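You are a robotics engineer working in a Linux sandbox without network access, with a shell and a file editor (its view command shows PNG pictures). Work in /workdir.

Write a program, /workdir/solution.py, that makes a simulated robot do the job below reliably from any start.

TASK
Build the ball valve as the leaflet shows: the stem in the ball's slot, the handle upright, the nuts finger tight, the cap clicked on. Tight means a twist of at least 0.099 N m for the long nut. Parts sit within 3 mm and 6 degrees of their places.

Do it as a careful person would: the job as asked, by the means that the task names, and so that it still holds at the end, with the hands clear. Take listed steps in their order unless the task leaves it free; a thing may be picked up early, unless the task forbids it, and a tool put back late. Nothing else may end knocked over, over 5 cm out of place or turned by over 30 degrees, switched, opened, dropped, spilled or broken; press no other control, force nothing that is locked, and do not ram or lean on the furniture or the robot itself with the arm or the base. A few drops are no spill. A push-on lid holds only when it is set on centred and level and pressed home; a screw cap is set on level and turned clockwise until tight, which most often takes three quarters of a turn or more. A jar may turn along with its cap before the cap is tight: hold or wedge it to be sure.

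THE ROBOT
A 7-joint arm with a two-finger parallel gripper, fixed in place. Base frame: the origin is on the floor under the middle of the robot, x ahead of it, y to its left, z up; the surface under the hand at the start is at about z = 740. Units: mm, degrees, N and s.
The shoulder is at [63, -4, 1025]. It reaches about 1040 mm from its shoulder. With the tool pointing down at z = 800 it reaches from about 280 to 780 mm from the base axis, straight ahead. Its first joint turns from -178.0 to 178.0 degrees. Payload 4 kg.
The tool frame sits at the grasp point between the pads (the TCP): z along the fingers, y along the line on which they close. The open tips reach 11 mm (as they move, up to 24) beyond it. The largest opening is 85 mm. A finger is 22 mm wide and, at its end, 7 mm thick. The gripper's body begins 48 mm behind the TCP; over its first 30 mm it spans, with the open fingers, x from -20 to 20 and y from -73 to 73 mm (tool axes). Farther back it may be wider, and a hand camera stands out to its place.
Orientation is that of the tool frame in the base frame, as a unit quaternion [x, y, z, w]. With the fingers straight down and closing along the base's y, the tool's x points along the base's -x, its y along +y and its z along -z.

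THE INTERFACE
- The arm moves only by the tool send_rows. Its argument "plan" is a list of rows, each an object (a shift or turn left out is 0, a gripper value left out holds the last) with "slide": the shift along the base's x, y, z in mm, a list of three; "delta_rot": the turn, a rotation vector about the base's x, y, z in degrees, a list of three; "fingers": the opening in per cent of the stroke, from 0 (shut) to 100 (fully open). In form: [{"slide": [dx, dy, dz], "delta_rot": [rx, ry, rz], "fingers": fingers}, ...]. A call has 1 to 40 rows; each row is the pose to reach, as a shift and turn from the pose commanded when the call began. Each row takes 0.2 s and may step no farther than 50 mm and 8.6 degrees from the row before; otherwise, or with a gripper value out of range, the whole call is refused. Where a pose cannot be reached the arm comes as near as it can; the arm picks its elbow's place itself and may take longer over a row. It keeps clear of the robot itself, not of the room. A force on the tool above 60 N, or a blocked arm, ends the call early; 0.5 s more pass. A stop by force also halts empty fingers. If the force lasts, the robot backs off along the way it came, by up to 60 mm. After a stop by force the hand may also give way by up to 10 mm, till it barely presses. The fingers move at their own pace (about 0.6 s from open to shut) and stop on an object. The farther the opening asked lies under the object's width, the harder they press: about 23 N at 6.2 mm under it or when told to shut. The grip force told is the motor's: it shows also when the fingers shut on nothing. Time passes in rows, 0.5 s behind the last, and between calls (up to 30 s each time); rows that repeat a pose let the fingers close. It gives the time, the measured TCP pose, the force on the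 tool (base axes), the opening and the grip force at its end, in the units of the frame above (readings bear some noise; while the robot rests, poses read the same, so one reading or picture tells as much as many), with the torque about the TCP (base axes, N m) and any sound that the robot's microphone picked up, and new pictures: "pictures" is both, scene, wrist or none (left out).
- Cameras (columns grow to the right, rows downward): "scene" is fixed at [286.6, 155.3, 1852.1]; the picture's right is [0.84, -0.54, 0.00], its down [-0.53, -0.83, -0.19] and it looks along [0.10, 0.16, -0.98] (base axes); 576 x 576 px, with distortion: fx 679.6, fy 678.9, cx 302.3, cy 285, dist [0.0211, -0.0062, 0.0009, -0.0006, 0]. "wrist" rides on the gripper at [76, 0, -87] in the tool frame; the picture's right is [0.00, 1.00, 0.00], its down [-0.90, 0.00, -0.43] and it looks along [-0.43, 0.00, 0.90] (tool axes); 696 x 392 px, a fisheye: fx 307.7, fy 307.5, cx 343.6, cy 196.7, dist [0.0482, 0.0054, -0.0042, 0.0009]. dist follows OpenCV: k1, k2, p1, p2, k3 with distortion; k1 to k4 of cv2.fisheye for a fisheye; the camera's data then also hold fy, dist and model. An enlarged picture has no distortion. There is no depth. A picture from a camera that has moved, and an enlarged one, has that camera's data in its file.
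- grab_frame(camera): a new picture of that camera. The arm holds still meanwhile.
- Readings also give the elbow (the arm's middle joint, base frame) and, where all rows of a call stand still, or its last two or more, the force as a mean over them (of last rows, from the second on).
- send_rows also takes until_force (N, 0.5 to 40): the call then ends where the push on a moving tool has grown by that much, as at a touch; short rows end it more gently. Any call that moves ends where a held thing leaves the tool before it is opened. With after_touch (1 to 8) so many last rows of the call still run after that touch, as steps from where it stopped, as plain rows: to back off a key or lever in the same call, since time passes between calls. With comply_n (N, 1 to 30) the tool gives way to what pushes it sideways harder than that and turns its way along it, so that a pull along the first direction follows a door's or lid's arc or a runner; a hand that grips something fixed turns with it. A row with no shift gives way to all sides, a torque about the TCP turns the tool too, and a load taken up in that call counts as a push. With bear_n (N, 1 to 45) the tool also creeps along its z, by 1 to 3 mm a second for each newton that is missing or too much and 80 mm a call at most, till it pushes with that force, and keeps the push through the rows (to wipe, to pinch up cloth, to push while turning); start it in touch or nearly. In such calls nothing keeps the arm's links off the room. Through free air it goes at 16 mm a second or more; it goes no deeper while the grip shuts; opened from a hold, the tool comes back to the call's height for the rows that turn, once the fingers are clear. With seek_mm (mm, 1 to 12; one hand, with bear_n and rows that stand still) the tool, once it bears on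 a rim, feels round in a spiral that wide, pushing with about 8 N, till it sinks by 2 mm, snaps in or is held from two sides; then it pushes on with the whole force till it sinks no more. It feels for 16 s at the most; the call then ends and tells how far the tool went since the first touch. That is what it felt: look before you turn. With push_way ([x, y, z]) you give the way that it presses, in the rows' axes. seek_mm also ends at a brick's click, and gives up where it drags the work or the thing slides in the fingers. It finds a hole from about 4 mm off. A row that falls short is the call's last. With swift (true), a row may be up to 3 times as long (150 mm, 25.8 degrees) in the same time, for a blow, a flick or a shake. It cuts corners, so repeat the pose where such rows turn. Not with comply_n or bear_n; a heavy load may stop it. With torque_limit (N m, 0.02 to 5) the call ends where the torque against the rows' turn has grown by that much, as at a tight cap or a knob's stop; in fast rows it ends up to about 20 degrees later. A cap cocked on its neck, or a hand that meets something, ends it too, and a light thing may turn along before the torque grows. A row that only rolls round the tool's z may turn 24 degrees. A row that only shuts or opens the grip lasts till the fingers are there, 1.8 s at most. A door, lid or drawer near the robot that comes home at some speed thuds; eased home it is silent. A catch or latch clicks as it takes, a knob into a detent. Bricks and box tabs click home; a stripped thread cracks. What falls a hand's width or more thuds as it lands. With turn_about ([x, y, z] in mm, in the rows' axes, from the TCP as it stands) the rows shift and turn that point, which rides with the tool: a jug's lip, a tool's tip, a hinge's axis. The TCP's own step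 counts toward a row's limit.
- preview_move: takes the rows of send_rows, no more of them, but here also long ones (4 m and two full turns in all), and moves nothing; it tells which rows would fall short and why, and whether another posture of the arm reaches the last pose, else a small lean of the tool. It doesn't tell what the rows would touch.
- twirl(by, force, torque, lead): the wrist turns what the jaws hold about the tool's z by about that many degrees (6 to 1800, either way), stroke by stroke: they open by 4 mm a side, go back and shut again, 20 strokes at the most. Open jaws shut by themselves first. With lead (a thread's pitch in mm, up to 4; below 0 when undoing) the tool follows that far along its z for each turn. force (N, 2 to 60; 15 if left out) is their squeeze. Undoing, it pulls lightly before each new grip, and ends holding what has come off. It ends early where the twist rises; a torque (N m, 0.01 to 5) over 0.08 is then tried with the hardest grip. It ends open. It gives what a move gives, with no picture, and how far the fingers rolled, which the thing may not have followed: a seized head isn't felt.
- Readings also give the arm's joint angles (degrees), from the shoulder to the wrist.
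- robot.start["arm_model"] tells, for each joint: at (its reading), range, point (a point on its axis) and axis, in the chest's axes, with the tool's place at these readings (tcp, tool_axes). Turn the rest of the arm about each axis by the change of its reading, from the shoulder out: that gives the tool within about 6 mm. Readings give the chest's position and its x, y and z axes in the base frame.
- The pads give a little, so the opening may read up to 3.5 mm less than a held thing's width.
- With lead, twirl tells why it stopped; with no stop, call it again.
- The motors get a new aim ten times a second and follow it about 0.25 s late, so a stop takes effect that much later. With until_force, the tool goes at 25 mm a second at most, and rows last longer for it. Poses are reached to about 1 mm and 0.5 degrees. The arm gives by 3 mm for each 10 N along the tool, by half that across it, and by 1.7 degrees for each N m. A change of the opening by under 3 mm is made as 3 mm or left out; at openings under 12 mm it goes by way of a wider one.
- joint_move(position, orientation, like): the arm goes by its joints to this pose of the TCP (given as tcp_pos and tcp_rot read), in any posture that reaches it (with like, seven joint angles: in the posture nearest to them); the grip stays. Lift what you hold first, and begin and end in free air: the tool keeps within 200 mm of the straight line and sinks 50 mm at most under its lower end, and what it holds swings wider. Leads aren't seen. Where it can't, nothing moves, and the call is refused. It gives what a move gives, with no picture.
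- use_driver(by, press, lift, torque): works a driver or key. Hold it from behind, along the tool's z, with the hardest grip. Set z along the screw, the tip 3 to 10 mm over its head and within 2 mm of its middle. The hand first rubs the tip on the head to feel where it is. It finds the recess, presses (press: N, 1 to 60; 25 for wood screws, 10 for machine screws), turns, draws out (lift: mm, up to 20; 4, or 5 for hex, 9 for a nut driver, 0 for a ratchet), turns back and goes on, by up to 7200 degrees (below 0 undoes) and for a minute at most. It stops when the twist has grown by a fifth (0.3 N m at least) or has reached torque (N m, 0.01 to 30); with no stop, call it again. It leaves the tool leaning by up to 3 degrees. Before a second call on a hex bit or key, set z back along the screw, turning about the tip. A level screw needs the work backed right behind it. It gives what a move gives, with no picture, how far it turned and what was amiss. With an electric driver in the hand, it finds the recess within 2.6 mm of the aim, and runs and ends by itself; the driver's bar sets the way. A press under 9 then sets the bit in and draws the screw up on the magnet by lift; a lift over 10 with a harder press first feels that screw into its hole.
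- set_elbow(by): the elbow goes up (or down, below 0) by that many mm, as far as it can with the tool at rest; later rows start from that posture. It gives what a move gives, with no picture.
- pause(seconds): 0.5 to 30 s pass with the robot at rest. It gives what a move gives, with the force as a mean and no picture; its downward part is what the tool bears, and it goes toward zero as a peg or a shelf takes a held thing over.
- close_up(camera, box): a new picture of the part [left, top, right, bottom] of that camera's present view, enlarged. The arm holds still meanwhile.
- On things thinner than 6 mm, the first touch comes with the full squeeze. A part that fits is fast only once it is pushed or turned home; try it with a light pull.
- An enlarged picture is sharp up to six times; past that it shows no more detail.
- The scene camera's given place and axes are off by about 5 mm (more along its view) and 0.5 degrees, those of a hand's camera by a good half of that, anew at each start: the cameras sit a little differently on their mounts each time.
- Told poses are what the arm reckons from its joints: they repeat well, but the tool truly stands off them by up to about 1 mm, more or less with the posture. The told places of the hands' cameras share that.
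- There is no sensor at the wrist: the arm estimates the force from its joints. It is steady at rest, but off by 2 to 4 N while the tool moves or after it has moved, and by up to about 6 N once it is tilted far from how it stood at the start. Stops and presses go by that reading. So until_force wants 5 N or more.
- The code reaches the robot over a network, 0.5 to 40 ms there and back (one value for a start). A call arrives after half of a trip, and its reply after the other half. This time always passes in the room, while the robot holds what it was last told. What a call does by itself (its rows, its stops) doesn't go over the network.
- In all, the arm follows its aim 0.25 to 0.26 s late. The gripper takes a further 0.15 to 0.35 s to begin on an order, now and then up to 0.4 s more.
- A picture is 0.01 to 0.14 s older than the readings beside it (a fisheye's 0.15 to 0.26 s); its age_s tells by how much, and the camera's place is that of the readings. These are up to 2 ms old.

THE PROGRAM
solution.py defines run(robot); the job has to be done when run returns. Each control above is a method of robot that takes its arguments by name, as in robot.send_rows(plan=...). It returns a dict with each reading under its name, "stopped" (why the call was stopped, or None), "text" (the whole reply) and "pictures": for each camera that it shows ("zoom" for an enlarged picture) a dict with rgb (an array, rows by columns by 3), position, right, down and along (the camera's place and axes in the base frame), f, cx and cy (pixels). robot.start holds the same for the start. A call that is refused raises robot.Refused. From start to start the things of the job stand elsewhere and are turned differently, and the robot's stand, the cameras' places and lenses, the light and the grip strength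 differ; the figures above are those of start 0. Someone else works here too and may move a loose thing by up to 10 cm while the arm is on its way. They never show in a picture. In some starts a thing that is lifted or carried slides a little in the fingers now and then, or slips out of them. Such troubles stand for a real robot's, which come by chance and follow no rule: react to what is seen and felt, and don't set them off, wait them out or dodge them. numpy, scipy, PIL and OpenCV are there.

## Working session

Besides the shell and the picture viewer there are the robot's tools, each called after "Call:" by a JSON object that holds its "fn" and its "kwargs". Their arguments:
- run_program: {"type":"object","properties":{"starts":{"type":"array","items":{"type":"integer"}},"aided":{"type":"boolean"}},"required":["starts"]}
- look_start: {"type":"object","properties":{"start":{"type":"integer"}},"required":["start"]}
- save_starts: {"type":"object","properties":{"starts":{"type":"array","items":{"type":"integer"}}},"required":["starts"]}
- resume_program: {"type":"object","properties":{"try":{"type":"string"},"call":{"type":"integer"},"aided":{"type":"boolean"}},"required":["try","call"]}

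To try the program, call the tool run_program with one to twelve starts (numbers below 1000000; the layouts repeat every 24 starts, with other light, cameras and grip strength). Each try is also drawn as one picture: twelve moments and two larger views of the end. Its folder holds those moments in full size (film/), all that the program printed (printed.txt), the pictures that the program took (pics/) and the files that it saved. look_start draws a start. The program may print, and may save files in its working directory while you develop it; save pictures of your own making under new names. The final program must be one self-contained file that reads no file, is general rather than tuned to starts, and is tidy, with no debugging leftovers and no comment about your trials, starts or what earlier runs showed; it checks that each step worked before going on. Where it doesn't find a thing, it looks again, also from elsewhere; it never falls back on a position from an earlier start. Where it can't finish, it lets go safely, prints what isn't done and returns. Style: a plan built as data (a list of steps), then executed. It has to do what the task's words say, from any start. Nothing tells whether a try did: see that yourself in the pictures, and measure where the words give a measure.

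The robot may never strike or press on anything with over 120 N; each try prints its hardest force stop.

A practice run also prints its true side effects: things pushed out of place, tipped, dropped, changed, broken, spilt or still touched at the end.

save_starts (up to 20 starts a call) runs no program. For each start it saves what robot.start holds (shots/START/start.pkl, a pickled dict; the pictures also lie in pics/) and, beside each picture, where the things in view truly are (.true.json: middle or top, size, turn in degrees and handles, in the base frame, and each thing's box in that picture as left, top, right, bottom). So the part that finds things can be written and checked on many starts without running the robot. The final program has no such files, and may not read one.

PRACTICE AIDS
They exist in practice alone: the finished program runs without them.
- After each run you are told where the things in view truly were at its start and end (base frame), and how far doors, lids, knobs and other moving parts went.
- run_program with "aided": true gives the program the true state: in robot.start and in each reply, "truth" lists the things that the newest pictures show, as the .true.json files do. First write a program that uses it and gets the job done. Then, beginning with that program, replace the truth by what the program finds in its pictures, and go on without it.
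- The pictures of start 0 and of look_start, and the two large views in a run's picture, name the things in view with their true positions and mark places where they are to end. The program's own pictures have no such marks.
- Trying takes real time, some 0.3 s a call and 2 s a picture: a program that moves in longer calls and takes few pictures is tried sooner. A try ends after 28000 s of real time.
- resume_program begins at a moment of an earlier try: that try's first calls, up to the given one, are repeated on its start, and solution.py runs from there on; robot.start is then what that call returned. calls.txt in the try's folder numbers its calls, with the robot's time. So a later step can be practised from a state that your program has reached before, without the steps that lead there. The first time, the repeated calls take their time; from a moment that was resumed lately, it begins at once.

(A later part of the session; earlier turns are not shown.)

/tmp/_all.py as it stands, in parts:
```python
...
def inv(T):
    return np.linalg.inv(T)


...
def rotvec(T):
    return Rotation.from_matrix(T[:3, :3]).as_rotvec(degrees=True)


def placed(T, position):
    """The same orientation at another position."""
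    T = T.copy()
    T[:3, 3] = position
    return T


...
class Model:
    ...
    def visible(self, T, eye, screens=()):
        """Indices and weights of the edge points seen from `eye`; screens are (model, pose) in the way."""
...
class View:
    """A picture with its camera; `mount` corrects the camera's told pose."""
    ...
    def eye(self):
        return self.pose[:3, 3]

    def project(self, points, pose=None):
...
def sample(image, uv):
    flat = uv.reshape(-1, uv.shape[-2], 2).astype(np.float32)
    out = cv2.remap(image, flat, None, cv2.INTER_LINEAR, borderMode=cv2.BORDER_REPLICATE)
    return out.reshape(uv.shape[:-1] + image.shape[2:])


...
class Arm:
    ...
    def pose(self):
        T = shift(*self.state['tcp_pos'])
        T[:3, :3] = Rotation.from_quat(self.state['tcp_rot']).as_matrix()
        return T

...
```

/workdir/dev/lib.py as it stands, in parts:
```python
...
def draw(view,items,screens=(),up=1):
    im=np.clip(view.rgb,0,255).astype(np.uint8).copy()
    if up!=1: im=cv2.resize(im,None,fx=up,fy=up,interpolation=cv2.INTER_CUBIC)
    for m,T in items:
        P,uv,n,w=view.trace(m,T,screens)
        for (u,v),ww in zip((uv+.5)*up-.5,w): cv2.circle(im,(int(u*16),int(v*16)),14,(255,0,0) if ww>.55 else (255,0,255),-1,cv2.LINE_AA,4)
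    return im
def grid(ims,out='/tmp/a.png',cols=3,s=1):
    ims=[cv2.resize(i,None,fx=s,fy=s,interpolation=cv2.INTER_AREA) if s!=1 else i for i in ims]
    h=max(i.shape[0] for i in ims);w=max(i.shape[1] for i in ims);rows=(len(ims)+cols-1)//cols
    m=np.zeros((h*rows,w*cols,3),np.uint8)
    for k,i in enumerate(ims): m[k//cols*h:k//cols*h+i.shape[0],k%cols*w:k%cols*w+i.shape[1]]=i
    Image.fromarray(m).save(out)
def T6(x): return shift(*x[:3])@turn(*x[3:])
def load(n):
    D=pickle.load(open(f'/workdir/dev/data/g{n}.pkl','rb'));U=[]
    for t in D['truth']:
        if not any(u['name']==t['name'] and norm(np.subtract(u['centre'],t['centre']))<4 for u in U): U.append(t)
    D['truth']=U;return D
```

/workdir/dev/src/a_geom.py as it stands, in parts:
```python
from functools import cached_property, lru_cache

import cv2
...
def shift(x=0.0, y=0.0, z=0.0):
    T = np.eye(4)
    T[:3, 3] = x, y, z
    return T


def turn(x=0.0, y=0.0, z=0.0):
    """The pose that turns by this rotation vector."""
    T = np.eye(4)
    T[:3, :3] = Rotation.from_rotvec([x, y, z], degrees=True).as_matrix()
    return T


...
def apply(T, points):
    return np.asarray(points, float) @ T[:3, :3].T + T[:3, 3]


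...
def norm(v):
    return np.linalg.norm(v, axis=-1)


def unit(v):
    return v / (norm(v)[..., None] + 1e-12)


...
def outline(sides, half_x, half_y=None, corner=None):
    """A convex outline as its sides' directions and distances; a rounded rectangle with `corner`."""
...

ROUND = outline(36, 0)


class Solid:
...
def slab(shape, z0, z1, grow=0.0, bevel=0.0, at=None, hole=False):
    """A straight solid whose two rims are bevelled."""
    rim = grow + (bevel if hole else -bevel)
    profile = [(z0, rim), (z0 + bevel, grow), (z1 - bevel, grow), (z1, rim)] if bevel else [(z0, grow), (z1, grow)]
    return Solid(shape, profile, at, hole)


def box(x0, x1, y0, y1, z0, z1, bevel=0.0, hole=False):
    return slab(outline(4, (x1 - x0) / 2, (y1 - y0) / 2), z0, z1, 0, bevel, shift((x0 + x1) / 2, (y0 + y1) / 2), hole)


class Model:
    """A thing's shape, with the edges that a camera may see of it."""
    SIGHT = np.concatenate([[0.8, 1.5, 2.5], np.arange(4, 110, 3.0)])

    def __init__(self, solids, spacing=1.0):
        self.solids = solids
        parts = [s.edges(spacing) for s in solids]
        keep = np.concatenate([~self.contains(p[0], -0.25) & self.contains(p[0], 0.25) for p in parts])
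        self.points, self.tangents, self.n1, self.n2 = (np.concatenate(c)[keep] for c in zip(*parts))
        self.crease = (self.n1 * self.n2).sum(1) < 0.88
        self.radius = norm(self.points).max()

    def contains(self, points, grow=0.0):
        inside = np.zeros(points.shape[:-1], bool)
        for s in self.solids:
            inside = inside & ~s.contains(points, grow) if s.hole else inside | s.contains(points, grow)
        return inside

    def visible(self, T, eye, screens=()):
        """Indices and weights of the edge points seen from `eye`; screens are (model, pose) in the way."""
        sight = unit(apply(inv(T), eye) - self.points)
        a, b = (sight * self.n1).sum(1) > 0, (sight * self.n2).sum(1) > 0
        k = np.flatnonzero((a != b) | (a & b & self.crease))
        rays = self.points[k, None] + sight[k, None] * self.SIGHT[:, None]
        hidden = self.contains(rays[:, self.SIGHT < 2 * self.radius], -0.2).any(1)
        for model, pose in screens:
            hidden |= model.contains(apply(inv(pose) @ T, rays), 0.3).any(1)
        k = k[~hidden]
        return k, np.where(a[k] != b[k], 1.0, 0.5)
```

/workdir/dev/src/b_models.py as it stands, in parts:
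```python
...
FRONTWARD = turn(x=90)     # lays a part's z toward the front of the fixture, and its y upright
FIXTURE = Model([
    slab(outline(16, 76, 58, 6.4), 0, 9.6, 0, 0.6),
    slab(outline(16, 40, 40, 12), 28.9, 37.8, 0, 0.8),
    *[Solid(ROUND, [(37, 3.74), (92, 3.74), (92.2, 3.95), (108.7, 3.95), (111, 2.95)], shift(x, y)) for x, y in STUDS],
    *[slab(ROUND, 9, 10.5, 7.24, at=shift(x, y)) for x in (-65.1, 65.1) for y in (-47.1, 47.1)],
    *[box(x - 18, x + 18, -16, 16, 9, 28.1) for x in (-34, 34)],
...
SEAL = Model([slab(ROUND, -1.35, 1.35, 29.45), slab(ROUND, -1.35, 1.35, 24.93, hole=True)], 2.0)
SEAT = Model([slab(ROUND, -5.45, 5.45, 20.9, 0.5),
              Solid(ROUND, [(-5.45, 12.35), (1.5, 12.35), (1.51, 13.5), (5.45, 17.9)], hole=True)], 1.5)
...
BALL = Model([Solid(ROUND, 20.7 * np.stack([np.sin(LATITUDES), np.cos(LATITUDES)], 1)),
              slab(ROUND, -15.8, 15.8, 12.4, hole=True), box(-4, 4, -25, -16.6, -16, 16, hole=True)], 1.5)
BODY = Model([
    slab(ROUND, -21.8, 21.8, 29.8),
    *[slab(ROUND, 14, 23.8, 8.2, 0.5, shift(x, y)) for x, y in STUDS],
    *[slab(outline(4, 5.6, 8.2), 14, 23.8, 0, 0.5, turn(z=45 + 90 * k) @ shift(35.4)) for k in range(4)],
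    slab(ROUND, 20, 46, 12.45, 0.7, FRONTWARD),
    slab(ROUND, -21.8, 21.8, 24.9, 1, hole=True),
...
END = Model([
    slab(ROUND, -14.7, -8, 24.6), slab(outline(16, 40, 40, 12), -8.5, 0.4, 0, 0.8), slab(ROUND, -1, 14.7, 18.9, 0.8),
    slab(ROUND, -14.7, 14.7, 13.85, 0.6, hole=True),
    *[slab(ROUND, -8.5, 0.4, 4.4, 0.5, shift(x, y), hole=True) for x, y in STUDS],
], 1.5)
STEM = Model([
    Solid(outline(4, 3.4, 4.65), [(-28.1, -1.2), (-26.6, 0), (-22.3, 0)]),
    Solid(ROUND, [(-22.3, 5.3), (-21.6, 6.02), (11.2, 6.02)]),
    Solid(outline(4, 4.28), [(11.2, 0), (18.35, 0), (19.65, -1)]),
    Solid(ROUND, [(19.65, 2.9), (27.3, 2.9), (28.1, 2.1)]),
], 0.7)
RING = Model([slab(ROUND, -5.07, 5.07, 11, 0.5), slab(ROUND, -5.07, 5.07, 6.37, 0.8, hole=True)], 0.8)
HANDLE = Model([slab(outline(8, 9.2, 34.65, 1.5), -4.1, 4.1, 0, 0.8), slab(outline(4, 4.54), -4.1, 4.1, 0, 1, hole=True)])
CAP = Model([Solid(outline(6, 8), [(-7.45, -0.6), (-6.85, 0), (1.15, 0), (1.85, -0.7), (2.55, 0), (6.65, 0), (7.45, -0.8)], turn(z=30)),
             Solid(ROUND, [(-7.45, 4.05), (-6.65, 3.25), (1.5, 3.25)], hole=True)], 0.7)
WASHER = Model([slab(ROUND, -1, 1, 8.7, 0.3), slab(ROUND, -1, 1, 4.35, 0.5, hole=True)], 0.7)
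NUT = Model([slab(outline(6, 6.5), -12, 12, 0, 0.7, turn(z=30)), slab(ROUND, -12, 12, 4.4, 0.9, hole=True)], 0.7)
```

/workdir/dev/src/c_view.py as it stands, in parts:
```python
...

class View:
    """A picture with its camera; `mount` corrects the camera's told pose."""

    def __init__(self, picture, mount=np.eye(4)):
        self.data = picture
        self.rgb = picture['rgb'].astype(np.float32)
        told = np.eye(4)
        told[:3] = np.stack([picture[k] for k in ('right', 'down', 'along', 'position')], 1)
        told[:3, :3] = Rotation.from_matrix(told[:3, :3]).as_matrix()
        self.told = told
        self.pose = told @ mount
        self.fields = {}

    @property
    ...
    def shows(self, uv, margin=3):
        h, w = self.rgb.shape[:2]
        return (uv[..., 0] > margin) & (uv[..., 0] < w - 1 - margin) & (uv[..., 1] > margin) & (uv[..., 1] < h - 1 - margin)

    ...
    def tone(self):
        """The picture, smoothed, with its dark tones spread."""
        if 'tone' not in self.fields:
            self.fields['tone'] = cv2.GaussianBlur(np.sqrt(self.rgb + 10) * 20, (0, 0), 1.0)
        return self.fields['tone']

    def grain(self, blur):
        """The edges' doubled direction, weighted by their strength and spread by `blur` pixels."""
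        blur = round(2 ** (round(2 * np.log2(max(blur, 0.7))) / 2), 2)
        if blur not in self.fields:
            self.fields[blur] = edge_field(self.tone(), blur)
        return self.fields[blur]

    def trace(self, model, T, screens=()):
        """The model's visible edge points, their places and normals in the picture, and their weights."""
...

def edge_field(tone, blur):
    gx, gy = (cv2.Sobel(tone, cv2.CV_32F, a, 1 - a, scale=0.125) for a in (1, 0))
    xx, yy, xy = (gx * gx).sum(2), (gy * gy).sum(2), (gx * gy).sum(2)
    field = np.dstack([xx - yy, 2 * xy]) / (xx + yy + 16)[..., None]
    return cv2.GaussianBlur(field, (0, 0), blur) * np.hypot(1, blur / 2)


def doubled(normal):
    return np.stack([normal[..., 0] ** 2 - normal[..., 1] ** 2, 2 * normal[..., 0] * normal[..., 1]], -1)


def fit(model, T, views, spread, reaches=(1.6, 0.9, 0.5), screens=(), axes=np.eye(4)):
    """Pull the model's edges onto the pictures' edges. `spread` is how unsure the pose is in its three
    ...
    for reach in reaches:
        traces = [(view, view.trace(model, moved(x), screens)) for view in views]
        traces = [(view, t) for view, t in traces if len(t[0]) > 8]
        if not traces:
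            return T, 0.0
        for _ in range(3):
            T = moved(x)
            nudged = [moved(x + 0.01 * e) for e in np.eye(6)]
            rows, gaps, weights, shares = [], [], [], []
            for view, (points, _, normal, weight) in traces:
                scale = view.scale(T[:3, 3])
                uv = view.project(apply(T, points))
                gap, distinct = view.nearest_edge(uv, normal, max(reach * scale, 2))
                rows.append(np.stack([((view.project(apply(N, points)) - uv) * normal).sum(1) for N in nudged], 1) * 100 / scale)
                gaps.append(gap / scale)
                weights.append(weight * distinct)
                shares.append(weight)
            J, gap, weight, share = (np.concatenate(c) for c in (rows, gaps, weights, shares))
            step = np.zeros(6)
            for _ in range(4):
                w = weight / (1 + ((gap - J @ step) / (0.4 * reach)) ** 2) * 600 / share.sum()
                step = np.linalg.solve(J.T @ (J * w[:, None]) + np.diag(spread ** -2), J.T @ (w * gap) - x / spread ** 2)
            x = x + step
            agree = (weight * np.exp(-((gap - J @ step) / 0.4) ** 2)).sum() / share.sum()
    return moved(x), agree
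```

```bash
cd /workdir/dev; python3 - <<'E'
import re
s=open('src/a_geom.py').read()
s=s.replace("from functools import cached_property, lru_cache\n","from functools import cached_property, lru_cache\n")
s=s.replace('''    def contains(self, points, grow=0.0):
        inside = np.zeros''','''    @cached_property
    def core(self):
        """Points spread through the thing's stuff."""
        low, high = self.points.min(0), self.points.max(0)
        points = np.random.default_rng(0).uniform(low, high, (20000, 3))
        return points[self.contains(points, -0.3)][:1500]

    def contains(self, points, grow=0.0):
        inside = np.zeros''')
open('src/a_geom.py','w').write(s)
open('src/b_models.py','a').write('''

def tray(half_x, half_y, *ribs):
    """A flat tray; each rib is its middle, its half sizes and its top."""
    return Model([slab(outline(16, half_x, half_y, 5), 0, 6),
                  *[box(x - a, x + a, y - b, y + b, 5, top) for x, y, a, b, top in ribs]], 3.0)


SEAL_TRAY = tray(77.5, 37.5, *[(x, 0, 2.8, 34, 14) for x in (-54, -26, 26, 54)])
WASHER_TRAY = tray(105, 52, *[(x, 24.5, 4, 18.5, 14) for x in (-75, -25, 25, 75)])
STEM_TRAY = tray(105, 42, (-86.5, 0, 1.5, 14, 9), (-69.5, 0, 1.5, 14, 9), (-36.7, 0, 1.5, 8, 9), (-15.3, 0, 1.5, 8, 9), (26, 0, 13, 8.7, 29))
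TENT = unit(np.array([(265.0, 96.0), (-265.0, 96.0), (0.0, -1.0)])), np.array([90.3, 90.3, 0.0])
LEAFLET = Model([slab(TENT, -210, 210, at=turn(z=90) @ turn(x=90))], 10.0)
''')
E
cat > t8.py <<'E'
from lib import *
cal=pickle.load(open('data/cal.pkl','rb'))
print(LEAFLET.points.min(0),LEAFLET.points.max(0))
M={'body seal':(SEAL,np.eye(4)),'ball seat':(SEAT,np.eye(4)),'slotted ball':(BALL,np.eye(4)),'centre body':(BODY,np.eye(4)),'upper valve end':(END,np.eye(4)),'valve stem':(STEM,FRONTWARD),'gland ring':(RING,FRONTWARD),'wing handle':(HANDLE,FRONTWARD),'stud washer':(WASHER,np.eye(4)),'long nut':(NUT,FRONTWARD)}
st={}
for n in range(24):
    D=load(n);m,F=cal[n];vs=[View(z,T6(m)) for z in D['survey']]
    def col(name,P):
        v=min(vs,key=lambda v:norm(v.eye[:2]-P.mean(0)[:2]));uv=v.project(P);c=np.log(sample(v.rgb,uv[None])[0]+4)
        f=np.stack([c[:,0]-c[:,1],c[:,2]-c[:,1],c.mean(1)],1);st.setdefault(name,[]).append(np.r_[np.median(f,0),np.percentile(f,84,0)/2-np.percentile(f,16,0)/2,n])
    for t in D['truth']:
        mo,R=M[t['name']];col(t['name'],apply(shift(*t['centre'])@turn(z=t['yaw'])@R,mo.core))
    r=np.random.default_rng(0).uniform(-1,1,(300,3))
    col('table',apply(F,r*[60,60,0]+[330,-200,0]));col('tray',apply(F,r*[100,15,0]+[235,10,6]));col('plate',apply(F,r*[50,4,0]+[0,-52,10]));col('paper',apply(F,r*[30,5,0]+[40,215,20]))
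tb=np.array(st['table']);tr=np.array(st['tray'])
for k,v in st.items():
    v=np.array(v);i=v[:,6].astype(int);d=v[:,:3]-tr[i,:3];e=v[:,:3]-tb[i,:3]
    print(f'{k:16s}',v[:,:3].mean(0),v[:,:3].std(0),'vs tray',d.mean(0),d.std(0),'vs table',e.mean(0),e.std(0),'within',v[:,3:6].mean(0))
E
python3 t8.py
```

```text
[-210.    -96.04   -0.  ] [210.    96.04 265.12]
body seal        [-0.46 -0.14  4.89] [0.04 0.04 0.1 ] vs tray [-0.46 -0.17  0.3 ] [0.02 0.01 0.1 ] vs table [-0.26  0.02  0.08] [0.02 0.01 0.06] within [0.06 0.02 0.11]
ball seat        [ 0.01 -0.01  5.5 ] [0.02 0.02 0.11] vs tray [ 0.   -0.04  0.9 ] [0.03 0.03 0.12] vs table [0.21 0.16 0.68] [0.03 0.03 0.13] within [0.01 0.01 0.07]
slotted ball     [-0.11 -0.1   4.66] [0.06 0.04 0.1 ] vs tray [-0.11 -0.12  0.06] [0.04 0.03 0.1 ] vs table [ 0.09  0.07 -0.16] [0.04 0.03 0.09] within [0.11 0.08 0.45]
centre body      [ 0.01 -0.05  4.91] [0.04 0.04 0.21] vs tray [ 0.01 -0.08  0.31] [0.01 0.01 0.2 ] vs table [0.21 0.11 0.09] [0.01 0.01 0.21] within [0.04 0.03 0.47]
upper valve end  [ 0.03 -0.04  5.24] [0.03 0.03 0.08] vs tray [ 0.02 -0.07  0.64] [0.   0.   0.08] vs table [0.23 0.12 0.42] [0.01 0.01 0.07] within [0.01 0.01 0.12]
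stud washer      [-0.01 -0.01  5.16] [0.03 0.03 0.09] vs tray [-0.01 -0.04  0.57] [0.01 0.01 0.06] vs table [0.19 0.16 0.35] [0.01 0.01 0.1 ] within [0.01 0.01 0.12]
valve stem       [ 0.02 -0.03  5.16] [0.03 0.03 0.1 ] vs tray [ 0.01 -0.06  0.56] [0.   0.   0.09] vs table [0.22 0.13 0.34] [0.01 0.01 0.03] within [0.01 0.01 0.24]
gland ring       [ 0.2  -0.71  4.79] [0.04 0.05 0.13] vs tray [ 0.2  -0.74  0.19] [0.   0.02 0.09] vs table [ 0.4  -0.55 -0.03] [0.01 0.01 0.07] within [0.04 0.1  0.33]
wing handle      [ 1.01 -0.08  4.73] [0.08 0.04 0.15] vs tray [ 1.01 -0.11  0.13] [0.07 0.01 0.13] vs table [ 1.21  0.09 -0.09] [0.07 0.01 0.11] within [0.09 0.02 0.08]
long nut         [-0.05 -0.07  4.79] [0.05 0.04 0.21] vs tray [-0.05 -0.1   0.19] [0.03 0.03 0.21] vs table [ 0.15  0.1  -0.02] [0.04 0.03 0.22] within [0.09 0.05 0.39]
table            [-0.2  -0.17  4.82] [0.04 0.04 0.12] vs tray [-0.2  -0.2   0.22] [0.01 0.01 0.09] vs table [0. 0. 0.] [0. 0. 0.] within [0.02 0.01 0.04]
tray             [0.   0.03 4.6 ] [0.04 0.04 0.08] vs tray [0. 0. 0.] [0. 0. 0.] vs table [ 0.2   0.2  -0.22] [0.01 0.01 0.09] within [0.01 0.01 0.04]
plate            [-0.23  0.23  4.56] [0.04 0.04 0.11] vs tray [-0.23  0.2  -0.03] [0.01 0.01 0.09] vs table [-0.02  0.4  -0.25] [0.01 0.01 0.06] within [0.01 0.01 0.12]
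paper            [ 0.02 -0.05  5.11] [0.04 0.05 0.32] vs tray [ 0.02 -0.08  0.51] [0.03 0.04 0.32] vs table [0.22 0.12 0.29] [0.03 0.04 0.3 ] within [0.04 0.05 0.35]
```

```bash
cd /workdir/dev; python3 - <<'E'
s=open('src/c_view.py').read()
s=s.replace('''class View:
    """A picture with its camera; `mount` corrects the camera's told pose."""

    def __init__(self, picture, mount=np.eye(4)):
        self.data = picture
''','''# Each paint's tint (red against green, blue against green, lightness; all as logarithms) and its scatter.
PAINTS = {
    'table': ((-0.20, -0.17, 4.75), (0.04, 0.035, 0.45)),
    'tray': ((0.00, 0.03, 4.50), (0.03, 0.03, 0.22)),
    'steel': ((-0.01, -0.05, 5.00), (0.08, 0.06, 0.50)),
    'black': ((0.00, 0.03, 3.80), (0.08, 0.08, 0.35)),
    'teal': ((-0.46, -0.14, 4.85), (0.10, 0.06, 0.40)),
    'brass': ((0.20, -0.70, 4.70), (0.12, 0.22, 0.50)),
    'red': ((0.95, -0.08, 4.60), (0.28, 0.12, 0.50)),
    'blue': ((-0.23, 0.25, 4.55), (0.10, 0.11, 0.40)),
}


def tint(rgb):
    c = np.log(rgb + 4)
    return np.stack([c[..., 0] - c[..., 1], c[..., 2] - c[..., 1], c.mean(-1)], -1)


class View:
    """A picture with its camera; `mount` corrects the camera's told pose, `cast` its colours."""

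    def __init__(self, picture, mount=np.eye(4), cast=np.zeros(3)):
        self.data, self.cast = picture, cast
''')
s=s.replace('''    def grain(self, blur):
        """The edges' doubled direction, weighted by their strength and spread by `blur` pixels."""
        blur = round(2 ** (round(2 * np.log2(max(blur, 0.7))) / 2), 2)
        if blur not in self.fields:
            self.fields[blur] = edge_field(self.tone(), blur)
        return self.fields[blur]
''','''    def paint(self, name, rgb):
        """How likely these colours of the picture are this paint and no other."""
        t = tint(rgb) - self.cast
        odds = {k: np.exp(-0.5 * (((t - mean) / scatter) ** 2).sum(-1)) / np.prod(scatter) for k, (mean, scatter) in PAINTS.items()}
        return (odds[name] / (sum(odds.values()) + 1)).astype(np.float32)

    def plan(self, middle, half, scale):
        """The picture as from straight above: `half` mm round `middle` and at its height, `scale` pixels to a mm."""
        n = int(half * scale)
        steps = np.arange(-n, n + 1) / scale
        uv = self.project(middle + np.dstack([*np.meshgrid(steps, -steps), np.zeros((len(steps),) * 2)]))
        smooth = cv2.GaussianBlur(self.rgb, (0, 0), max(0.4 * self.scale(middle) / scale, 0.3))
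        x, y, z = (self.eye - middle) * scale
        plan = View({'rgb': sample(smooth, uv), 'position': self.eye, 'right': (1, 0, 0), 'down': (0, -1, 0), 'along': (0, 0, -1),
                     'f': z, 'cx': n + x, 'cy': n - y}, cast=self.cast)
        return plan, self.shows(uv)
''')
s=s.replace('''def edge_field(tone, blur):
    gx, gy = (cv2.Sobel(tone, cv2.CV_32F, a, 1 - a, scale=0.125) for a in (1, 0))
    xx, yy, xy = (gx * gx).sum(2), (gy * gy).sum(2), (gx * gy).sum(2)
    field = np.dstack([xx - yy, 2 * xy]) / (xx + yy + 16)[..., None]
    return cv2.GaussianBlur(field, (0, 0), blur) * np.hypot(1, blur / 2)


def doubled(normal):
    return np.stack([normal[..., 0] ** 2 - normal[..., 1] ** 2, 2 * normal[..., 0] * normal[..., 1]], -1)
''','''def grain(rgb):
    """The edges' doubled direction at each pixel, longer where they are more distinct."""
    gx, gy = (cv2.Sobel(np.sqrt(rgb + 10) * 20, cv2.CV_32F, a, 1 - a, scale=0.125) for a in (1, 0))
    xx, yy, xy = (gx * gx).sum(2), (gy * gy).sum(2), (gx * gy).sum(2)
    return cv2.GaussianBlur(np.dstack([xx - yy, 2 * xy]) / (xx + yy + 60)[..., None], (0, 0), 0.8)


def stencil(plan, model, T, size):
    """What the model looks like in a plan view: its edges' doubled direction, and its silhouette against its surround."""
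    _, uv, normal, weight = plan.trace(model, T)
    corner = len(plan.rgb) // 2 - size
    out = np.zeros((2 * size + 1, 2 * size + 1, 3), np.float32)
    u, v = np.clip(np.round(uv).astype(int) - corner, 0, 2 * size).T
    nx, ny = normal.T
    np.add.at(out, (v, u), np.stack([nx * nx - ny * ny, 2 * nx * ny, 0 * nx], 1) * weight[:, None] / (weight.sum() + 1e-6))
    u, v = np.clip(np.round(plan.project(apply(T, model.core))).astype(int) - corner, 0, 2 * size).T
    inside = np.zeros(out.shape[:2], np.uint8)
    inside[v, u] = 1
    inside = cv2.morphologyEx(inside, cv2.MORPH_CLOSE, np.ones((3, 3)))
    around = cv2.dilate(inside, np.ones((7, 7))) - cv2.dilate(inside, np.ones((3, 3)))
    out[..., 2] = 0.5 * (inside / inside.sum() - around / around.sum())
    return out


def search(kind, view, middle, half, rests, most):
    """The likeliest poses of a thing that rests within `half` mm of `middle`, a point on the ground."""
    scale = min(24 / kind.model.radius, 1.6)
    found = []
    for rest in rests:
        centre = middle + rest[:3, 3]
        level = apply(placed(rest, centre), kind.model.points[kind.model.visible(placed(rest, centre), view.eye)[0]])[:, 2].mean()
        stretch = (view.eye[2] - level) / (view.eye[2] - centre[2])
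        size = int(kind.model.radius * scale * norm(view.eye - centre) / (view.eye[2] - centre[2])) + 5
        origin = view.eye + (centre - view.eye) * stretch
        plan, shown = view.plan(origin, half + size / scale, scale)
        field = np.dstack([grain(plan.rgb), plan.paint(kind.paint, plan.rgb)]) * shown[..., None]
        poses = [placed(turn(z=yaw) @ rest, centre) for yaw in kind.yaws(rest)]
        scores = np.stack([cv2.matchTemplate(field, stencil(plan, kind.model, T, size), cv2.TM_CCORR) for T in poses])
        best = scores.max(0)
        for v, u in np.argwhere((best >= cv2.dilate(best, np.ones((9, 9)))) & (best > 0.25)):
            away = (np.array([u, v]) - len(best) // 2) * [1, -1] / scale / stretch
            found.append((best[v, u], shift(*away) @ poses[scores[:, v, u].argmax()]))
    return sorted(found, key=lambda f: -f[0])[:most]
''')
open('src/c_view.py','w').write(s)
open('src/b_models.py','a').write('''

class Kind:
    """A sort of thing: its shape and paint, how it may lie, and how many turns about its axis look alike."""

    def __init__(self, name, model, paint, lies, fold=1, two_way=False):
        self.name, self.model, self.paint = name, model, paint
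        self.twins = [turn(z=360 * k / fold) @ turn(y=flip) for flip in (0, 180)[:1 + two_way] for k in range(fold)]
        self.rests = [shift(z=-apply(R, model.points)[:, 2].min()) @ R for R in lies]

    def yaws(self, rest):
        """The headings that tell apart the ways to lie in this rest."""
        alike = [rotvec(rest @ S @ inv(rest)) for S in self.twins]
        return np.arange(0, min([360] + [abs(r[2]) for r in alike if norm(r[:2]) < 1 < abs(r[2])]) - 1, 10.0)


UPRIGHT, UPTURNED = np.eye(4), turn(x=180)
ANY = 36
KINDS = {kind.name: kind for kind in [
    Kind('body', BODY, 'steel', [UPRIGHT, UPTURNED]),
    Kind('end', END, 'steel', [UPRIGHT, UPTURNED], 4),
    Kind('seat', SEAT, 'steel', [UPRIGHT, UPTURNED], ANY),
    Kind('seal', SEAL, 'teal', [UPRIGHT], ANY, True),
    Kind('ball', BALL, 'steel', [UPRIGHT], 1, True),
    Kind('stem', STEM, 'steel', [FRONTWARD], 2),
    Kind('handle', HANDLE, 'red', [FRONTWARD], 2, True),
    Kind('ring', RING, 'brass', [FRONTWARD, UPRIGHT], ANY, True),
    Kind('washer', WASHER, 'steel', [UPRIGHT], ANY, True),
    Kind('nut', NUT, 'steel', [FRONTWARD, UPRIGHT], 6, True),
    Kind('cap', CAP, 'black', [FRONTWARD], 6),
]}
''')
E
cat > t9.py <<'E'
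from lib import *
import sys,time
cal=pickle.load(open('data/cal.pkl','rb'))
NM={'body seal':'seal','ball seat':'seat','slotted ball':'ball','centre body':'body','upper valve end':'end','valve stem':'stem','gland ring':'ring','wing handle':'handle','stud washer':'washer','long nut':'nut'}
CNT=dict(seal=2,seat=2,washer=4,nut=4)
def views(n):
    D=load(n);m,F=cal[n];v=View(D['fix'][3],T6(m))
    P=apply(F,[(x,y,0) for x in np.linspace(-80,80,30) for y in(-68,68)]);uv=v.project(P);cast=np.median(tint(sample(v.rgb,uv[v.shows(uv)][None])[0]),0)-PAINTS['table'][0]
    cast[2]=np.clip(cast[2],0,0)
    return D,F,[View(z,T6(m),cast) for z in D['survey']],cast
if __name__=='__main__':
  for n in map(int,sys.argv[1:]):
    D,F,vs,cast=views(n);print(n,cast)
    for name,k in KINDS.items():
        t=time.time();c=[]
        for v in vs: c+=[(s,T,v) for s,T in search(k,v,np.r_[v.eye[:2],743],170,k.rests[:1],8)]
        c.sort(key=lambda f:-f[0]);u=[]
        for s,T,v in c:
            if all(norm((T-U)[:2,3])>12 for _,U,_ in u): u.append((s,T,v))
        t=time.time()-t;out=[]
        for s,T,v in u[:CNT.get(name,1)+3]:
            T2,ag=fit(k.model,T,[v],(3,3,3,.1,.1,8),(3,1.6,.9))
            tr=[norm(T2[:2,3]-x['centre'][:2]) for x in D['truth'] if NM[x['name']]==name]
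            out.append(f"{s:.2f}/{ag:.2f}"+('*' if tr and min(tr)<5 else ''))
        print(f'  {name:7s}',*out,f'{t:.1f}s')
E
python3 t9.py 17 2
```

```text
17 [0.05 0.01 0.  ]
  body    0.77/0.43* 0.51/0.06 0.47/0.09 0.35/0.08 7.8s
  end     1.21/0.44* 0.85/0.29 0.52/0.10 0.39/0.10 1.0s
  seat    1.10/0.52* 1.08/0.39* 0.81/0.20 0.79/0.21 0.72/0.21 0.5s
  seal    1.26/0.79* 1.25/0.87* 0.75/0.26 0.61/0.35 0.60/0.34 0.4s
  ball    1.07/0.49 1.07/0.44 0.86/0.29* 0.83/0.30 5.0s
  stem    0.79/0.28* 0.53/0.27 0.52/0.32 0.51/0.18 4.3s
  handle  1.14/0.58* 0.64/0.32 0.64/0.12 0.63/0.10 1.0s
  ring    1.04/0.58* 0.84/0.72 0.71/0.17 0.70/0.27 4.7s
  washer  1.24/0.65* 1.15/0.65* 1.12/0.59* 1.12/0.57* 0.93/0.52 0.88/0.46 0.87/0.47 0.9s
  nut     1.04/0.73 0.90/0.40* 0.83/0.47* 0.83/0.53 0.61/0.39 0.60/0.24 0.57/0.30 5.2s
  cap     0.66/0.08 0.64/0.10 0.63/0.09 0.55/0.41 8.6s
2 [-0.01  0.03  0.  ]
  body    0.76/0.11 0.49/0.07 0.44/0.11 0.33/0.09 7.7s
  end     1.16/0.56* 0.77/0.30 0.55/0.10 0.41/0.20 1.0s
  seat    1.08/0.49* 1.07/0.43* 0.79/0.16 0.75/0.29 0.71/0.33 0.5s
  seal    1.24/0.62* 1.22/0.72* 0.74/0.29 0.71/0.28 0.66/0.37 0.4s
  ball    1.09/0.44 1.07/0.42 0.85/0.56* 0.76/0.38 5.0s
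  stem    0.70/0.40* 0.52/0.19 0.52/0.20 0.50/0.14 4.6s
  handle  1.16/0.48* 0.67/0.17 0.64/0.23 0.63/0.25 1.0s
  ring    1.08/0.73* 0.78/0.68 0.72/0.30 0.68/0.34 4.8s
  washer  1.28/0.74* 1.25/0.76* 1.20/0.73* 1.16/0.71* 0.82/0.39 0.82/0.42 0.82/0.40 0.9s
  nut     1.11/0.61* 0.94/0.63 0.84/0.59* 0.77/0.62 0.56/0.22 0.53/0.37 0.53/0.35 4.9s
  cap     0.56/0.51 0.52/0.21 0.50/0.18 0.46/0.17 8.5s
```

```bash
cd /workdir/dev; python3 - <<'E'
s=open('src/a_geom.py').read()
s=s.replace('''    SIGHT = np.concatenate([[0.8, 1.5, 2.5], np.arange(4, 110, 3.0)])

''','\n')
s=s[:s.index('    def visible(')]+'''    def blocks(self, points, eye, grow):
        """Which of these points the thing hides from the eye; both are in the thing's frame."""
        sight = unit(eye - points)
        along = -(points * sight).sum(1)
        near = np.flatnonzero(norm(points + sight * np.maximum(along, 0)[:, None]) < self.radius + 1)
        steps = SIGHT[SIGHT < along.max(initial=0) + self.radius]
        hidden = np.zeros(len(points), bool)
        hidden[near] = self.contains(points[near, None] + sight[near, None] * steps[:, None], grow).any(1)
        return hidden

    def visible(self, T, eye, screens=()):
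        """Indices and weights of the edge points that the eye sees."""
        own = apply(inv(T), eye)
        a, b = (((own - self.points) * n).sum(1) > 0 for n in (self.n1, self.n2))
        k = np.flatnonzero((a != b) | (a & b & self.crease))
        k = k[~self.blocks(self.points[k], own, -0.2)]
        k = k[~screened(apply(T, self.points[k]), eye, screens)]
        return k, np.where(a[k] != b[k], 1.0, 0.5)


def screened(points, eye, screens):
    """Which points lie behind one of the screens, each a model and its pose."""
    hidden = np.zeros(len(points), bool)
    for model, pose in screens:
        hidden[~hidden] = model.blocks(apply(inv(pose), points[~hidden]), apply(inv(pose), eye), 0.3)
    return hidden
'''
s=s.replace("ROUND = outline(36, 0)\n","ROUND = outline(36, 0)\nSIGHT = np.r_[0.8, 1.5, 2.5, 4:70:3, 70:130:6, 130:500:20]     # where a line of sight is probed\n")
open('src/a_geom.py','w').write(s)
s=open('src/c_view.py').read()
s=s.replace("rows, gaps, weights, shares = [], [], [], []","rows, gaps, weights, shares, fine = [], [], [], [], []")
s=s.replace("                shares.append(weight)\n            J, gap, weight, share = (np.concatenate(c) for c in (rows, gaps, weights, shares))","                shares.append(weight)\n                fine.append(np.full(len(gap), max(0.4, 1.2 / scale)))\n            J, gap, weight, share, fine = (np.concatenate(c) for c in (rows, gaps, weights, shares, fine))")
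s=s.replace("((gap - J @ step) / 0.4) ** 2)).sum()","((gap - J @ step) / fine) ** 2)).sum()")
s=s.replace('''    def plan(self''','''    def coat(self, kind, T, screens=()):
        """What share of the thing is in sight, and how far that share has the thing's paint."""
        points = apply(T, kind.model.core[:300])
        uv = self.project(points)
        uv = uv[self.shows(uv) & ~screened(points, self.eye, screens)]
        return len(uv) / len(points), self.paint(kind.paint, sample(self.rgb, uv)).mean() if len(uv) else 0.0

    def plan(self''')
open('src/c_view.py','w').write(s)
s=open('src/b_models.py').read()
s=s.replace('''def __init__(self, name, model, paint, lies, fold=1, two_way=False):
        self.name, self.model, self.paint = name, model, paint''','''def __init__(self, name, model, paint, lies, fold=1, two_way=False, yaw_step=10.0):
        self.name, self.model, self.paint, self.yaw_step = name, model, paint, yaw_step''')
s=s.replace("- 1, 10.0)","- 1, self.yaw_step)").replace("[UPRIGHT], 1, True)","[UPRIGHT], 1, True, 360)")
s+='''BASE = Kind('fixture', FIXTURE, 'blue', [UPRIGHT], 2)
TRAYS = [Kind('tray', model, 'tray', [UPRIGHT], yaw_step=360) for model in (WASHER_TRAY, STEM_TRAY, SEAL_TRAY)]
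'''
open('src/b_models.py','w').write(s)
E
cat > t10.py <<'E'
from t9 import *
def find_leaflet(F,views):
    face=np.array([(x,-96+z*96/265,z) for x in np.linspace(-205,205,30) for z in (6,25,60,110)])
    rim=np.array([(x,-104,0) for x in np.linspace(-205,205,30)]+[(x,-96+z*96/265,z) for x in(-217,217) for z in np.linspace(0,110,10)])
    maps=[(v,cv2.GaussianBlur(1-v.paint('table',v.rgb),(0,0),4)) for v in views]
    def score(poses):
        tot=0
        for pts,sign in((face,1),(rim,-1)):
            P=np.stack([apply(T,pts) for T in poses])
            for v,m in maps:
                uv=v.project(P);tot=tot+sign*((sample(m,uv)-.5)*v.shows(uv)).mean(1)
        return tot
    best=F@shift(0,280)
    for span,turns in((240,20),(30,4)):
        g=np.linspace(-1,1,17)
        poses=[best@shift(span*a,span*b/2)@turn(z=turns*c) for a in g for b in g for c in g[::2]];s=score(poses);best=poses[s.argmax()]
    return best,s.max()
if __name__=='__main__':
  out={};ims=[]
  for n in range(24):
    D,F,vs,cast=views(n);t=time.time();L,s=find_leaflet(F,vs);R=inv(F)@L;o=[L];print(n,R[:2,3].round(),rotvec(R)[2].round(1),round(s,2),end=' | ')
    for k in TRAYS:
        c=[(s,T,v) for v in vs for s,T in search(k,v,np.r_[v.eye[:2],740],130,[placed(F,[0,0,0])],2)]
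        c=[(*fit(k.model,T,[v],(5,5,.3,.1,.1,2),(6,3,1.5,1)),v) for s,T,v in sorted(c,key=lambda f:-f[0])[:3]];T,ag,v=max(c,key=lambda f:f[1]);R=inv(F)@T;o.append(T)
        print(R[:2,3].round(1),rotvec(R)[2].round(1),round(ag,2),end=' ')
    print(round(time.time()-t,1));out[n]=o
    if n%4==1: ims.append(draw(vs[3],[(LEAFLET,L)]))
  pickle.dump(out,open('data/fixed.pkl','wb'));grid(ims,cols=3,s=.5)
E
python3 t10.py
```

```text
0 [ 94. 233.] -0.0 1.19 | [234.4  39.7] 0.1 0.65 [ 234.7 -100.3] -0.0 0.69 [-219.9   61.1] 0.2 0.45 1.8
1 [ 56. 282.] -0.0 1.09 | [242.3  40.7] 0.0 0.48 [234.8 -99.8] 0.1 0.64 [-215.6   66. ] 0.1 0.3 1.8
2 [-67. 293.] 1.0 1.25 | [238.9  39.2] -0.2 0.45 [ 235.2 -100.8] -0.1 0.64 [-214.9   66.2] 0.0 0.35 1.7
3 [-30. 267.] -3.0 1.26 | [243.3  39.8] 0.2 0.44 [ 234.4 -101. ] 0.1 0.53 [-215.1   64.6] -0.2 0.27 1.7
4 [-56. 293.] -1.0 1.22 | [234.7  40.2] -0.1 0.63 [234.5 -99.3] 0.1 0.68 [-215.4   55.3] 0.0 0.26 1.6
5 [-60. 282.] 5.0 1.28 | [235.1  39.1] -0.0 0.65 [ 234.2 -101.2] 0.0 0.62 [-214.2   60.7] -0.2 0.43 1.6
6 [-52. 280.] -1.0 1.4 | [235.6  40. ] -0.1 0.62 [235.9  54.8] -0.0 0.38 [-215.    59.9] 0.5 0.38 1.6
7 [-68. 276.] 1.0 1.26 | [234.9  40.2] -0.1 0.65 [ 234.8 -100.2] -0.0 0.61 [-214.9   60.8] -0.0 0.42 1.6
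8 [ 19. 266.] 4.0 1.24 | [239.   40.3] 0.1 0.48 [234.2 -99.9] 0.1 0.67 [-219.7   60.8] -0.1 0.4 1.6
9 [-38. 264.] -12.0 1.1 | [234.1  40.2] -0.1 0.66 [233.8 -99.9] -0.1 0.71 [-215.3   59.9] 0.0 0.46 1.7
10 [-79. 241.] 1.0 1.2 | [235.1  40.5] -0.0 0.55 [ 234.5 -101.1] -0.0 0.66 [-215.7   62.6] 1.8 0.28 1.6
11 [ 11. 286.] 3.0 1.15 | [235.2  39.6] -0.1 0.62 [ 234.7 -100.8] 0.0 0.65 [-214.1   60.8] -0.1 0.39 1.7
12 [ 68. 286.] 0.0 1.08 | [237.8  42.2] 0.0 0.49 [235.2 -98.3] -0.1 0.64 [-217.2   58.7] -0.0 0.41 1.6
13 [-16. 288.] 10.0 1.19 | [234.   40.3] -0.1 0.66 [ 234.9 -100. ] -0.1 0.63 [-215.4   60.3] -0.0 0.42 1.6
14 [112. 207.] -2.0 1.55 | [235.2  40.5] 0.1 0.66 [235.6 -99.3] -0.0 0.68 [-214.4   65.8] -0.0 0.31 1.6
15 [  7. 267.] 1.0 1.22 | [234.3  40.3] 0.0 0.71 [ 234.3 -100.3] -0.0 0.68 [-215.3   61. ] -0.1 0.48 1.6
16 [ 53. 299.] -6.0 1.23 | [234.9  40.2] -0.2 0.6 [ 235.2 -100.1] -0.0 0.63 [-215.    60.3] -0.3 0.42 1.6
17 [-60. 286.] -6.0 1.24 | [238.6  39.9] 0.1 0.56 [ 233.8 -101.2] -0.0 0.64 [-215.4   60.2] 0.5 0.38 1.6
18 [ -4. 281.] 10.0 1.23 | [237.9  40.9] -0.0 0.51 [ 233.6 -100.2] -0.1 0.57 [-215.3   65.1] -0.4 0.28 1.6
19 [-11. 290.] 5.0 1.22 | [238.7  40.4] 0.1 0.49 [234.9 -99.9] -0.0 0.68 [-215.5   58.9] 0.0 0.36 1.5
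20 [  4. 238.] -10.0 1.28 | [235.6  39.9] -0.1 0.71 [ 234.2 -101. ] -0.0 0.69 [-214.2   60.6] -0.0 0.4 1.6
21 [-68. 280.] 2.0 1.26 | [238.3  40.5] 0.0 0.43 [233.8 -99.6] 0.0 0.64 [-214.7   61. ] -0.1 0.5 1.6
22 [ 45. 284.] -1.0 1.22 | [235.  40.] -0.1 0.7 [234.9 -99.9] -0.0 0.65 [-216.1   60.4] -0.3 0.43 1.6
23 [ 50. 244.] 10.0 1.29 | [234.7  40.6] -0.1 0.62 [ 234.4 -100.8] -0.0 0.71 [-215.4   61.8] -0.1 0.47 1.6
```

View /tmp/a.png

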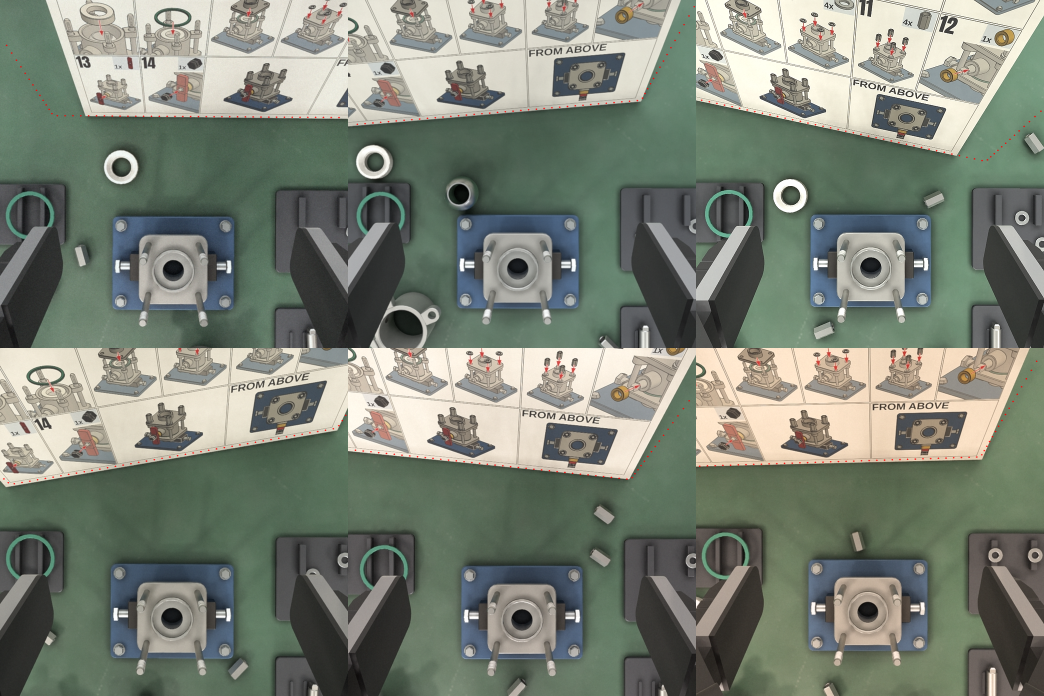

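```bash
cd /workdir/dev; python3 - <<'E'
from t9 import *
import json
for n in range(24):
    for c in('scene','wrist'):
        for t in json.load(open(f'/workdir/shots/{n}/pics/000_{c}.true.json'))['things']:
            if t['name'] not in NM: print(n,t)
fx=pickle.load(open('data/fixed.pkl','rb'));ims=[]
for n in (1,9,14):
    D,F,vs,cast=views(n)
    for v in (vs[2],vs[4],View(D['scene'])): ims.append(cv2.resize(draw(v,[(LEAFLET,fx[n][0])]),(400,400)))
grid(ims,cols=3)
E
```

```text
(no output)
```

View /tmp/a.png

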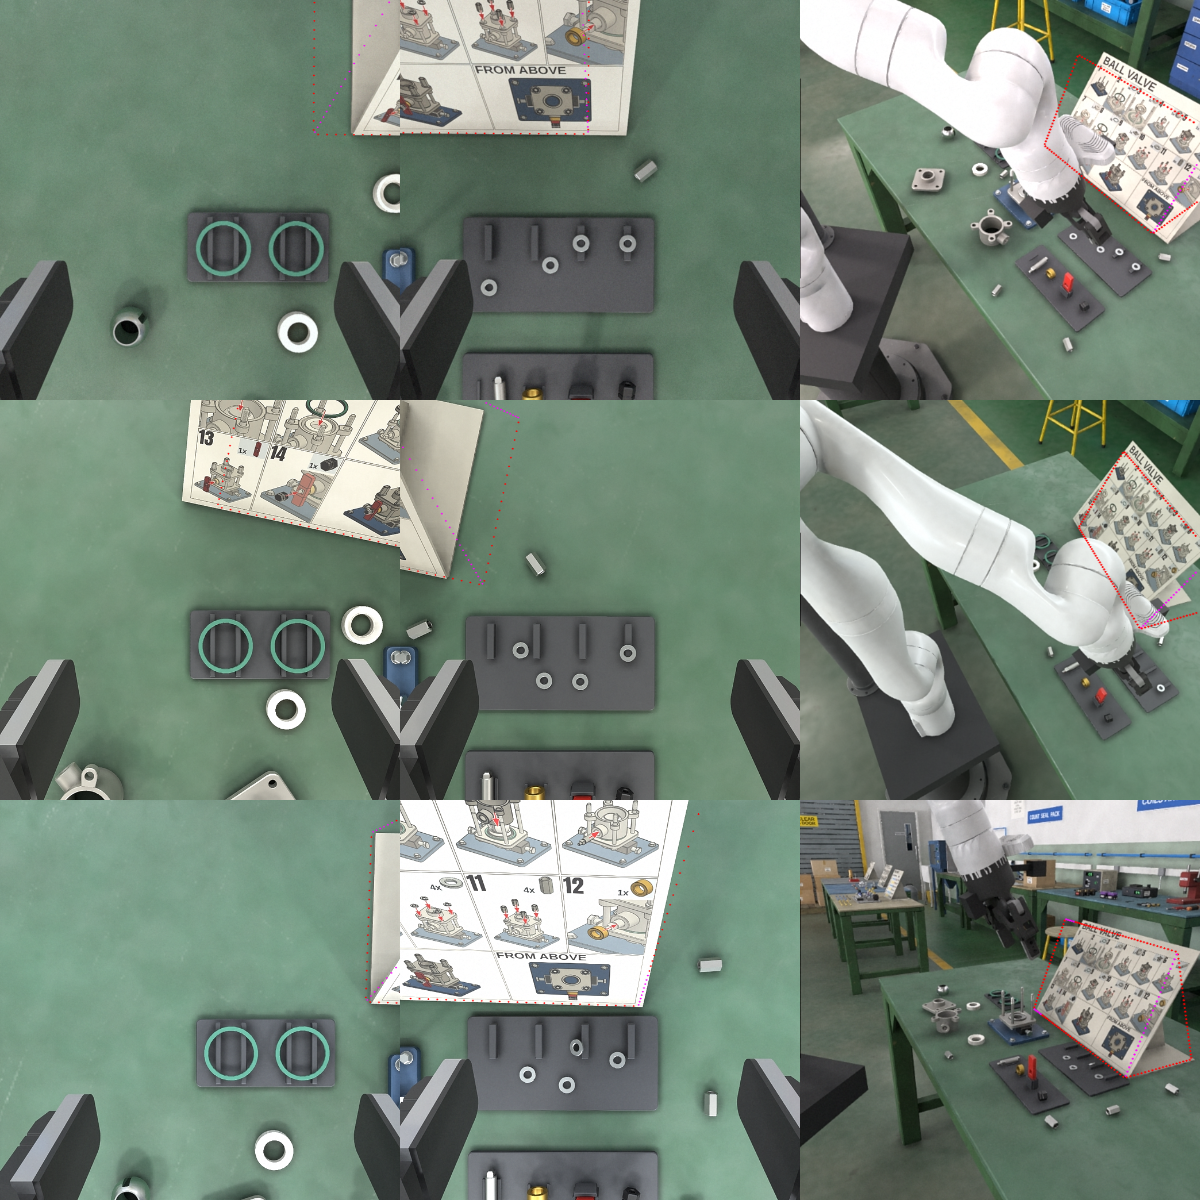

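```bash
cd /workdir/dev; python3 - <<'E'
s=open('src/b_models.py').read()
a=s.index('\n\ndef tray(');b=s.index('\n\nclass Kind')
s=s[:a]+'''TRAYS = [Model([slab(outline(16, a, b, 5), 0, 6, at=shift(x, y)), *[box(u - c, u + c, v - d, v + d, 5, top) for u, v, c, d, top in ribs]], 3.0)
         for x, y, a, b, ribs in [      # in the fixture's frame: middle, half sizes, and the same with the top for each rib
             (-215, 60, 77.5, 37.5, [(u, 60, 2.8, 34, 14) for u in (-269, -241, -189, -161)]),
             (235, 40, 105, 52, [(u, 64.5, 4, 18.5, 14) for u in (160, 210, 260, 310)]),
             (235, -100, 105, 42, [(148.5, -100, 1.5, 14, 9), (165.5, -100, 1.5, 14, 9), (198.3, -100, 1.5, 8, 9),
                                   (219.7, -100, 1.5, 8, 9), (261, -100, 13, 8.7, 29)])]]
LEAFLET = Model([slab((unit(np.array([(265.0, 40.0), (-265.0, 140.0), (0.0, -1.0)])), np.array([190.0, 0.0, 0.0])),
                      -210, 210, at=turn(z=90) @ turn(x=90))], 10.0)      # from the middle of its foot
'''+s[b:]
s=s[:s.index('TRAYS = [Kind')]
open('src/b_models.py','w').write(s)
E
cat > t10.py <<'E'
from t9 import *
def find_leaflet(F,views):
    front=np.linspace(-204,204,30)
    under=np.array([(x,y,0) for x in front for y in (6,40)]+[(x,y,0) for x in (-204,204) for y in range(6,120,8)])
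    beside=np.array([(x,-8,0) for x in front]+[(x,y,0) for x in (-218,218) for y in range(6,120,8)])
    maps=[(v,cv2.GaussianBlur(v.paint('table',v.rgb),(0,0),4)) for v in views]
    def bare(poses,pts):
        P=np.stack([apply(T,pts) for T in poses])
        return np.max([sample(m,uv)*v.shows(uv) for v,m in maps for uv in [v.project(P)]],0).mean(1)
    best=F@shift(0,170)
    for span,turns in((240,20),(30,4)):
        g=np.linspace(-1,1,17)
        poses=[best@shift(span*a,span*b/2)@turn(z=turns*c) for a in g for b in g for c in g[::2]];s=bare(poses,beside)-2*bare(poses,under);best=poses[s.argmax()]
    return best,s.max()
if __name__=='__main__':
  out={};ims=[];print(LEAFLET.points.min(0),LEAFLET.points.max(0))
  for n in range(24):
    D,F,vs,cast=views(n);t=time.time();L,s=find_leaflet(F,vs);R=inv(F)@L;print(n,R[:2,3].round(),rotvec(R)[2].round(1),round(s,2),end=' | ')
    out[n]=L
    if n in(1,9,14):
      for v in (vs[2],vs[4],View(D['scene'])): ims.append(cv2.resize(draw(v,[(LEAFLET,L)]),(330,330)))
  pickle.dump(out,open('data/fixed.pkl','wb'));grid(ims,cols=3)
E
python3 t10.py
```

```text
[-210.   -0.   -0.] [210.   192.15 282.89]
0 [ 98. 136.] -0.0 0.91 | 1 [101. 185.] -1.0 0.91 | 2 [-67. 197.] 1.0 0.97 | 3 [-38. 170.] -3.0 0.96 | 4 [-60. 196.] -0.0 0.96 | 5 [-53. 186.] 5.0 0.96 | 6 [-56. 183.] -1.0 0.97 | 7 [-67. 181.] 1.0 0.97 | 8 [ 26. 170.] 5.0 0.95 | 9 [-98. 180.] -9.0 0.7 | 10 [-82. 144.] 1.0 0.96 | 11 [ 40. 199.] -1.0 0.65 | 12 [106. 189.] 1.0 0.88 | 13 [ -5. 190.] 10.0 0.92 | 14 [116. 112.] -2.0 0.8 | 15 [  7. 170.] 1.0 0.97 | 16 [ 38. 202.] -6.0 0.92 | 17 [-67. 207.] 1.0 0.51 | 18 [  9. 186.] 9.0 0.95 | 19 [ -3. 196.] 4.0 0.96 | 20 [ -3. 142.] -9.0 0.97 | 21 [-64. 183.] 1.0 0.96 | 22 [ 38. 186.] -1.0 0.96 | 23 [ 68. 150.] 9.0 0.96 | 
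```

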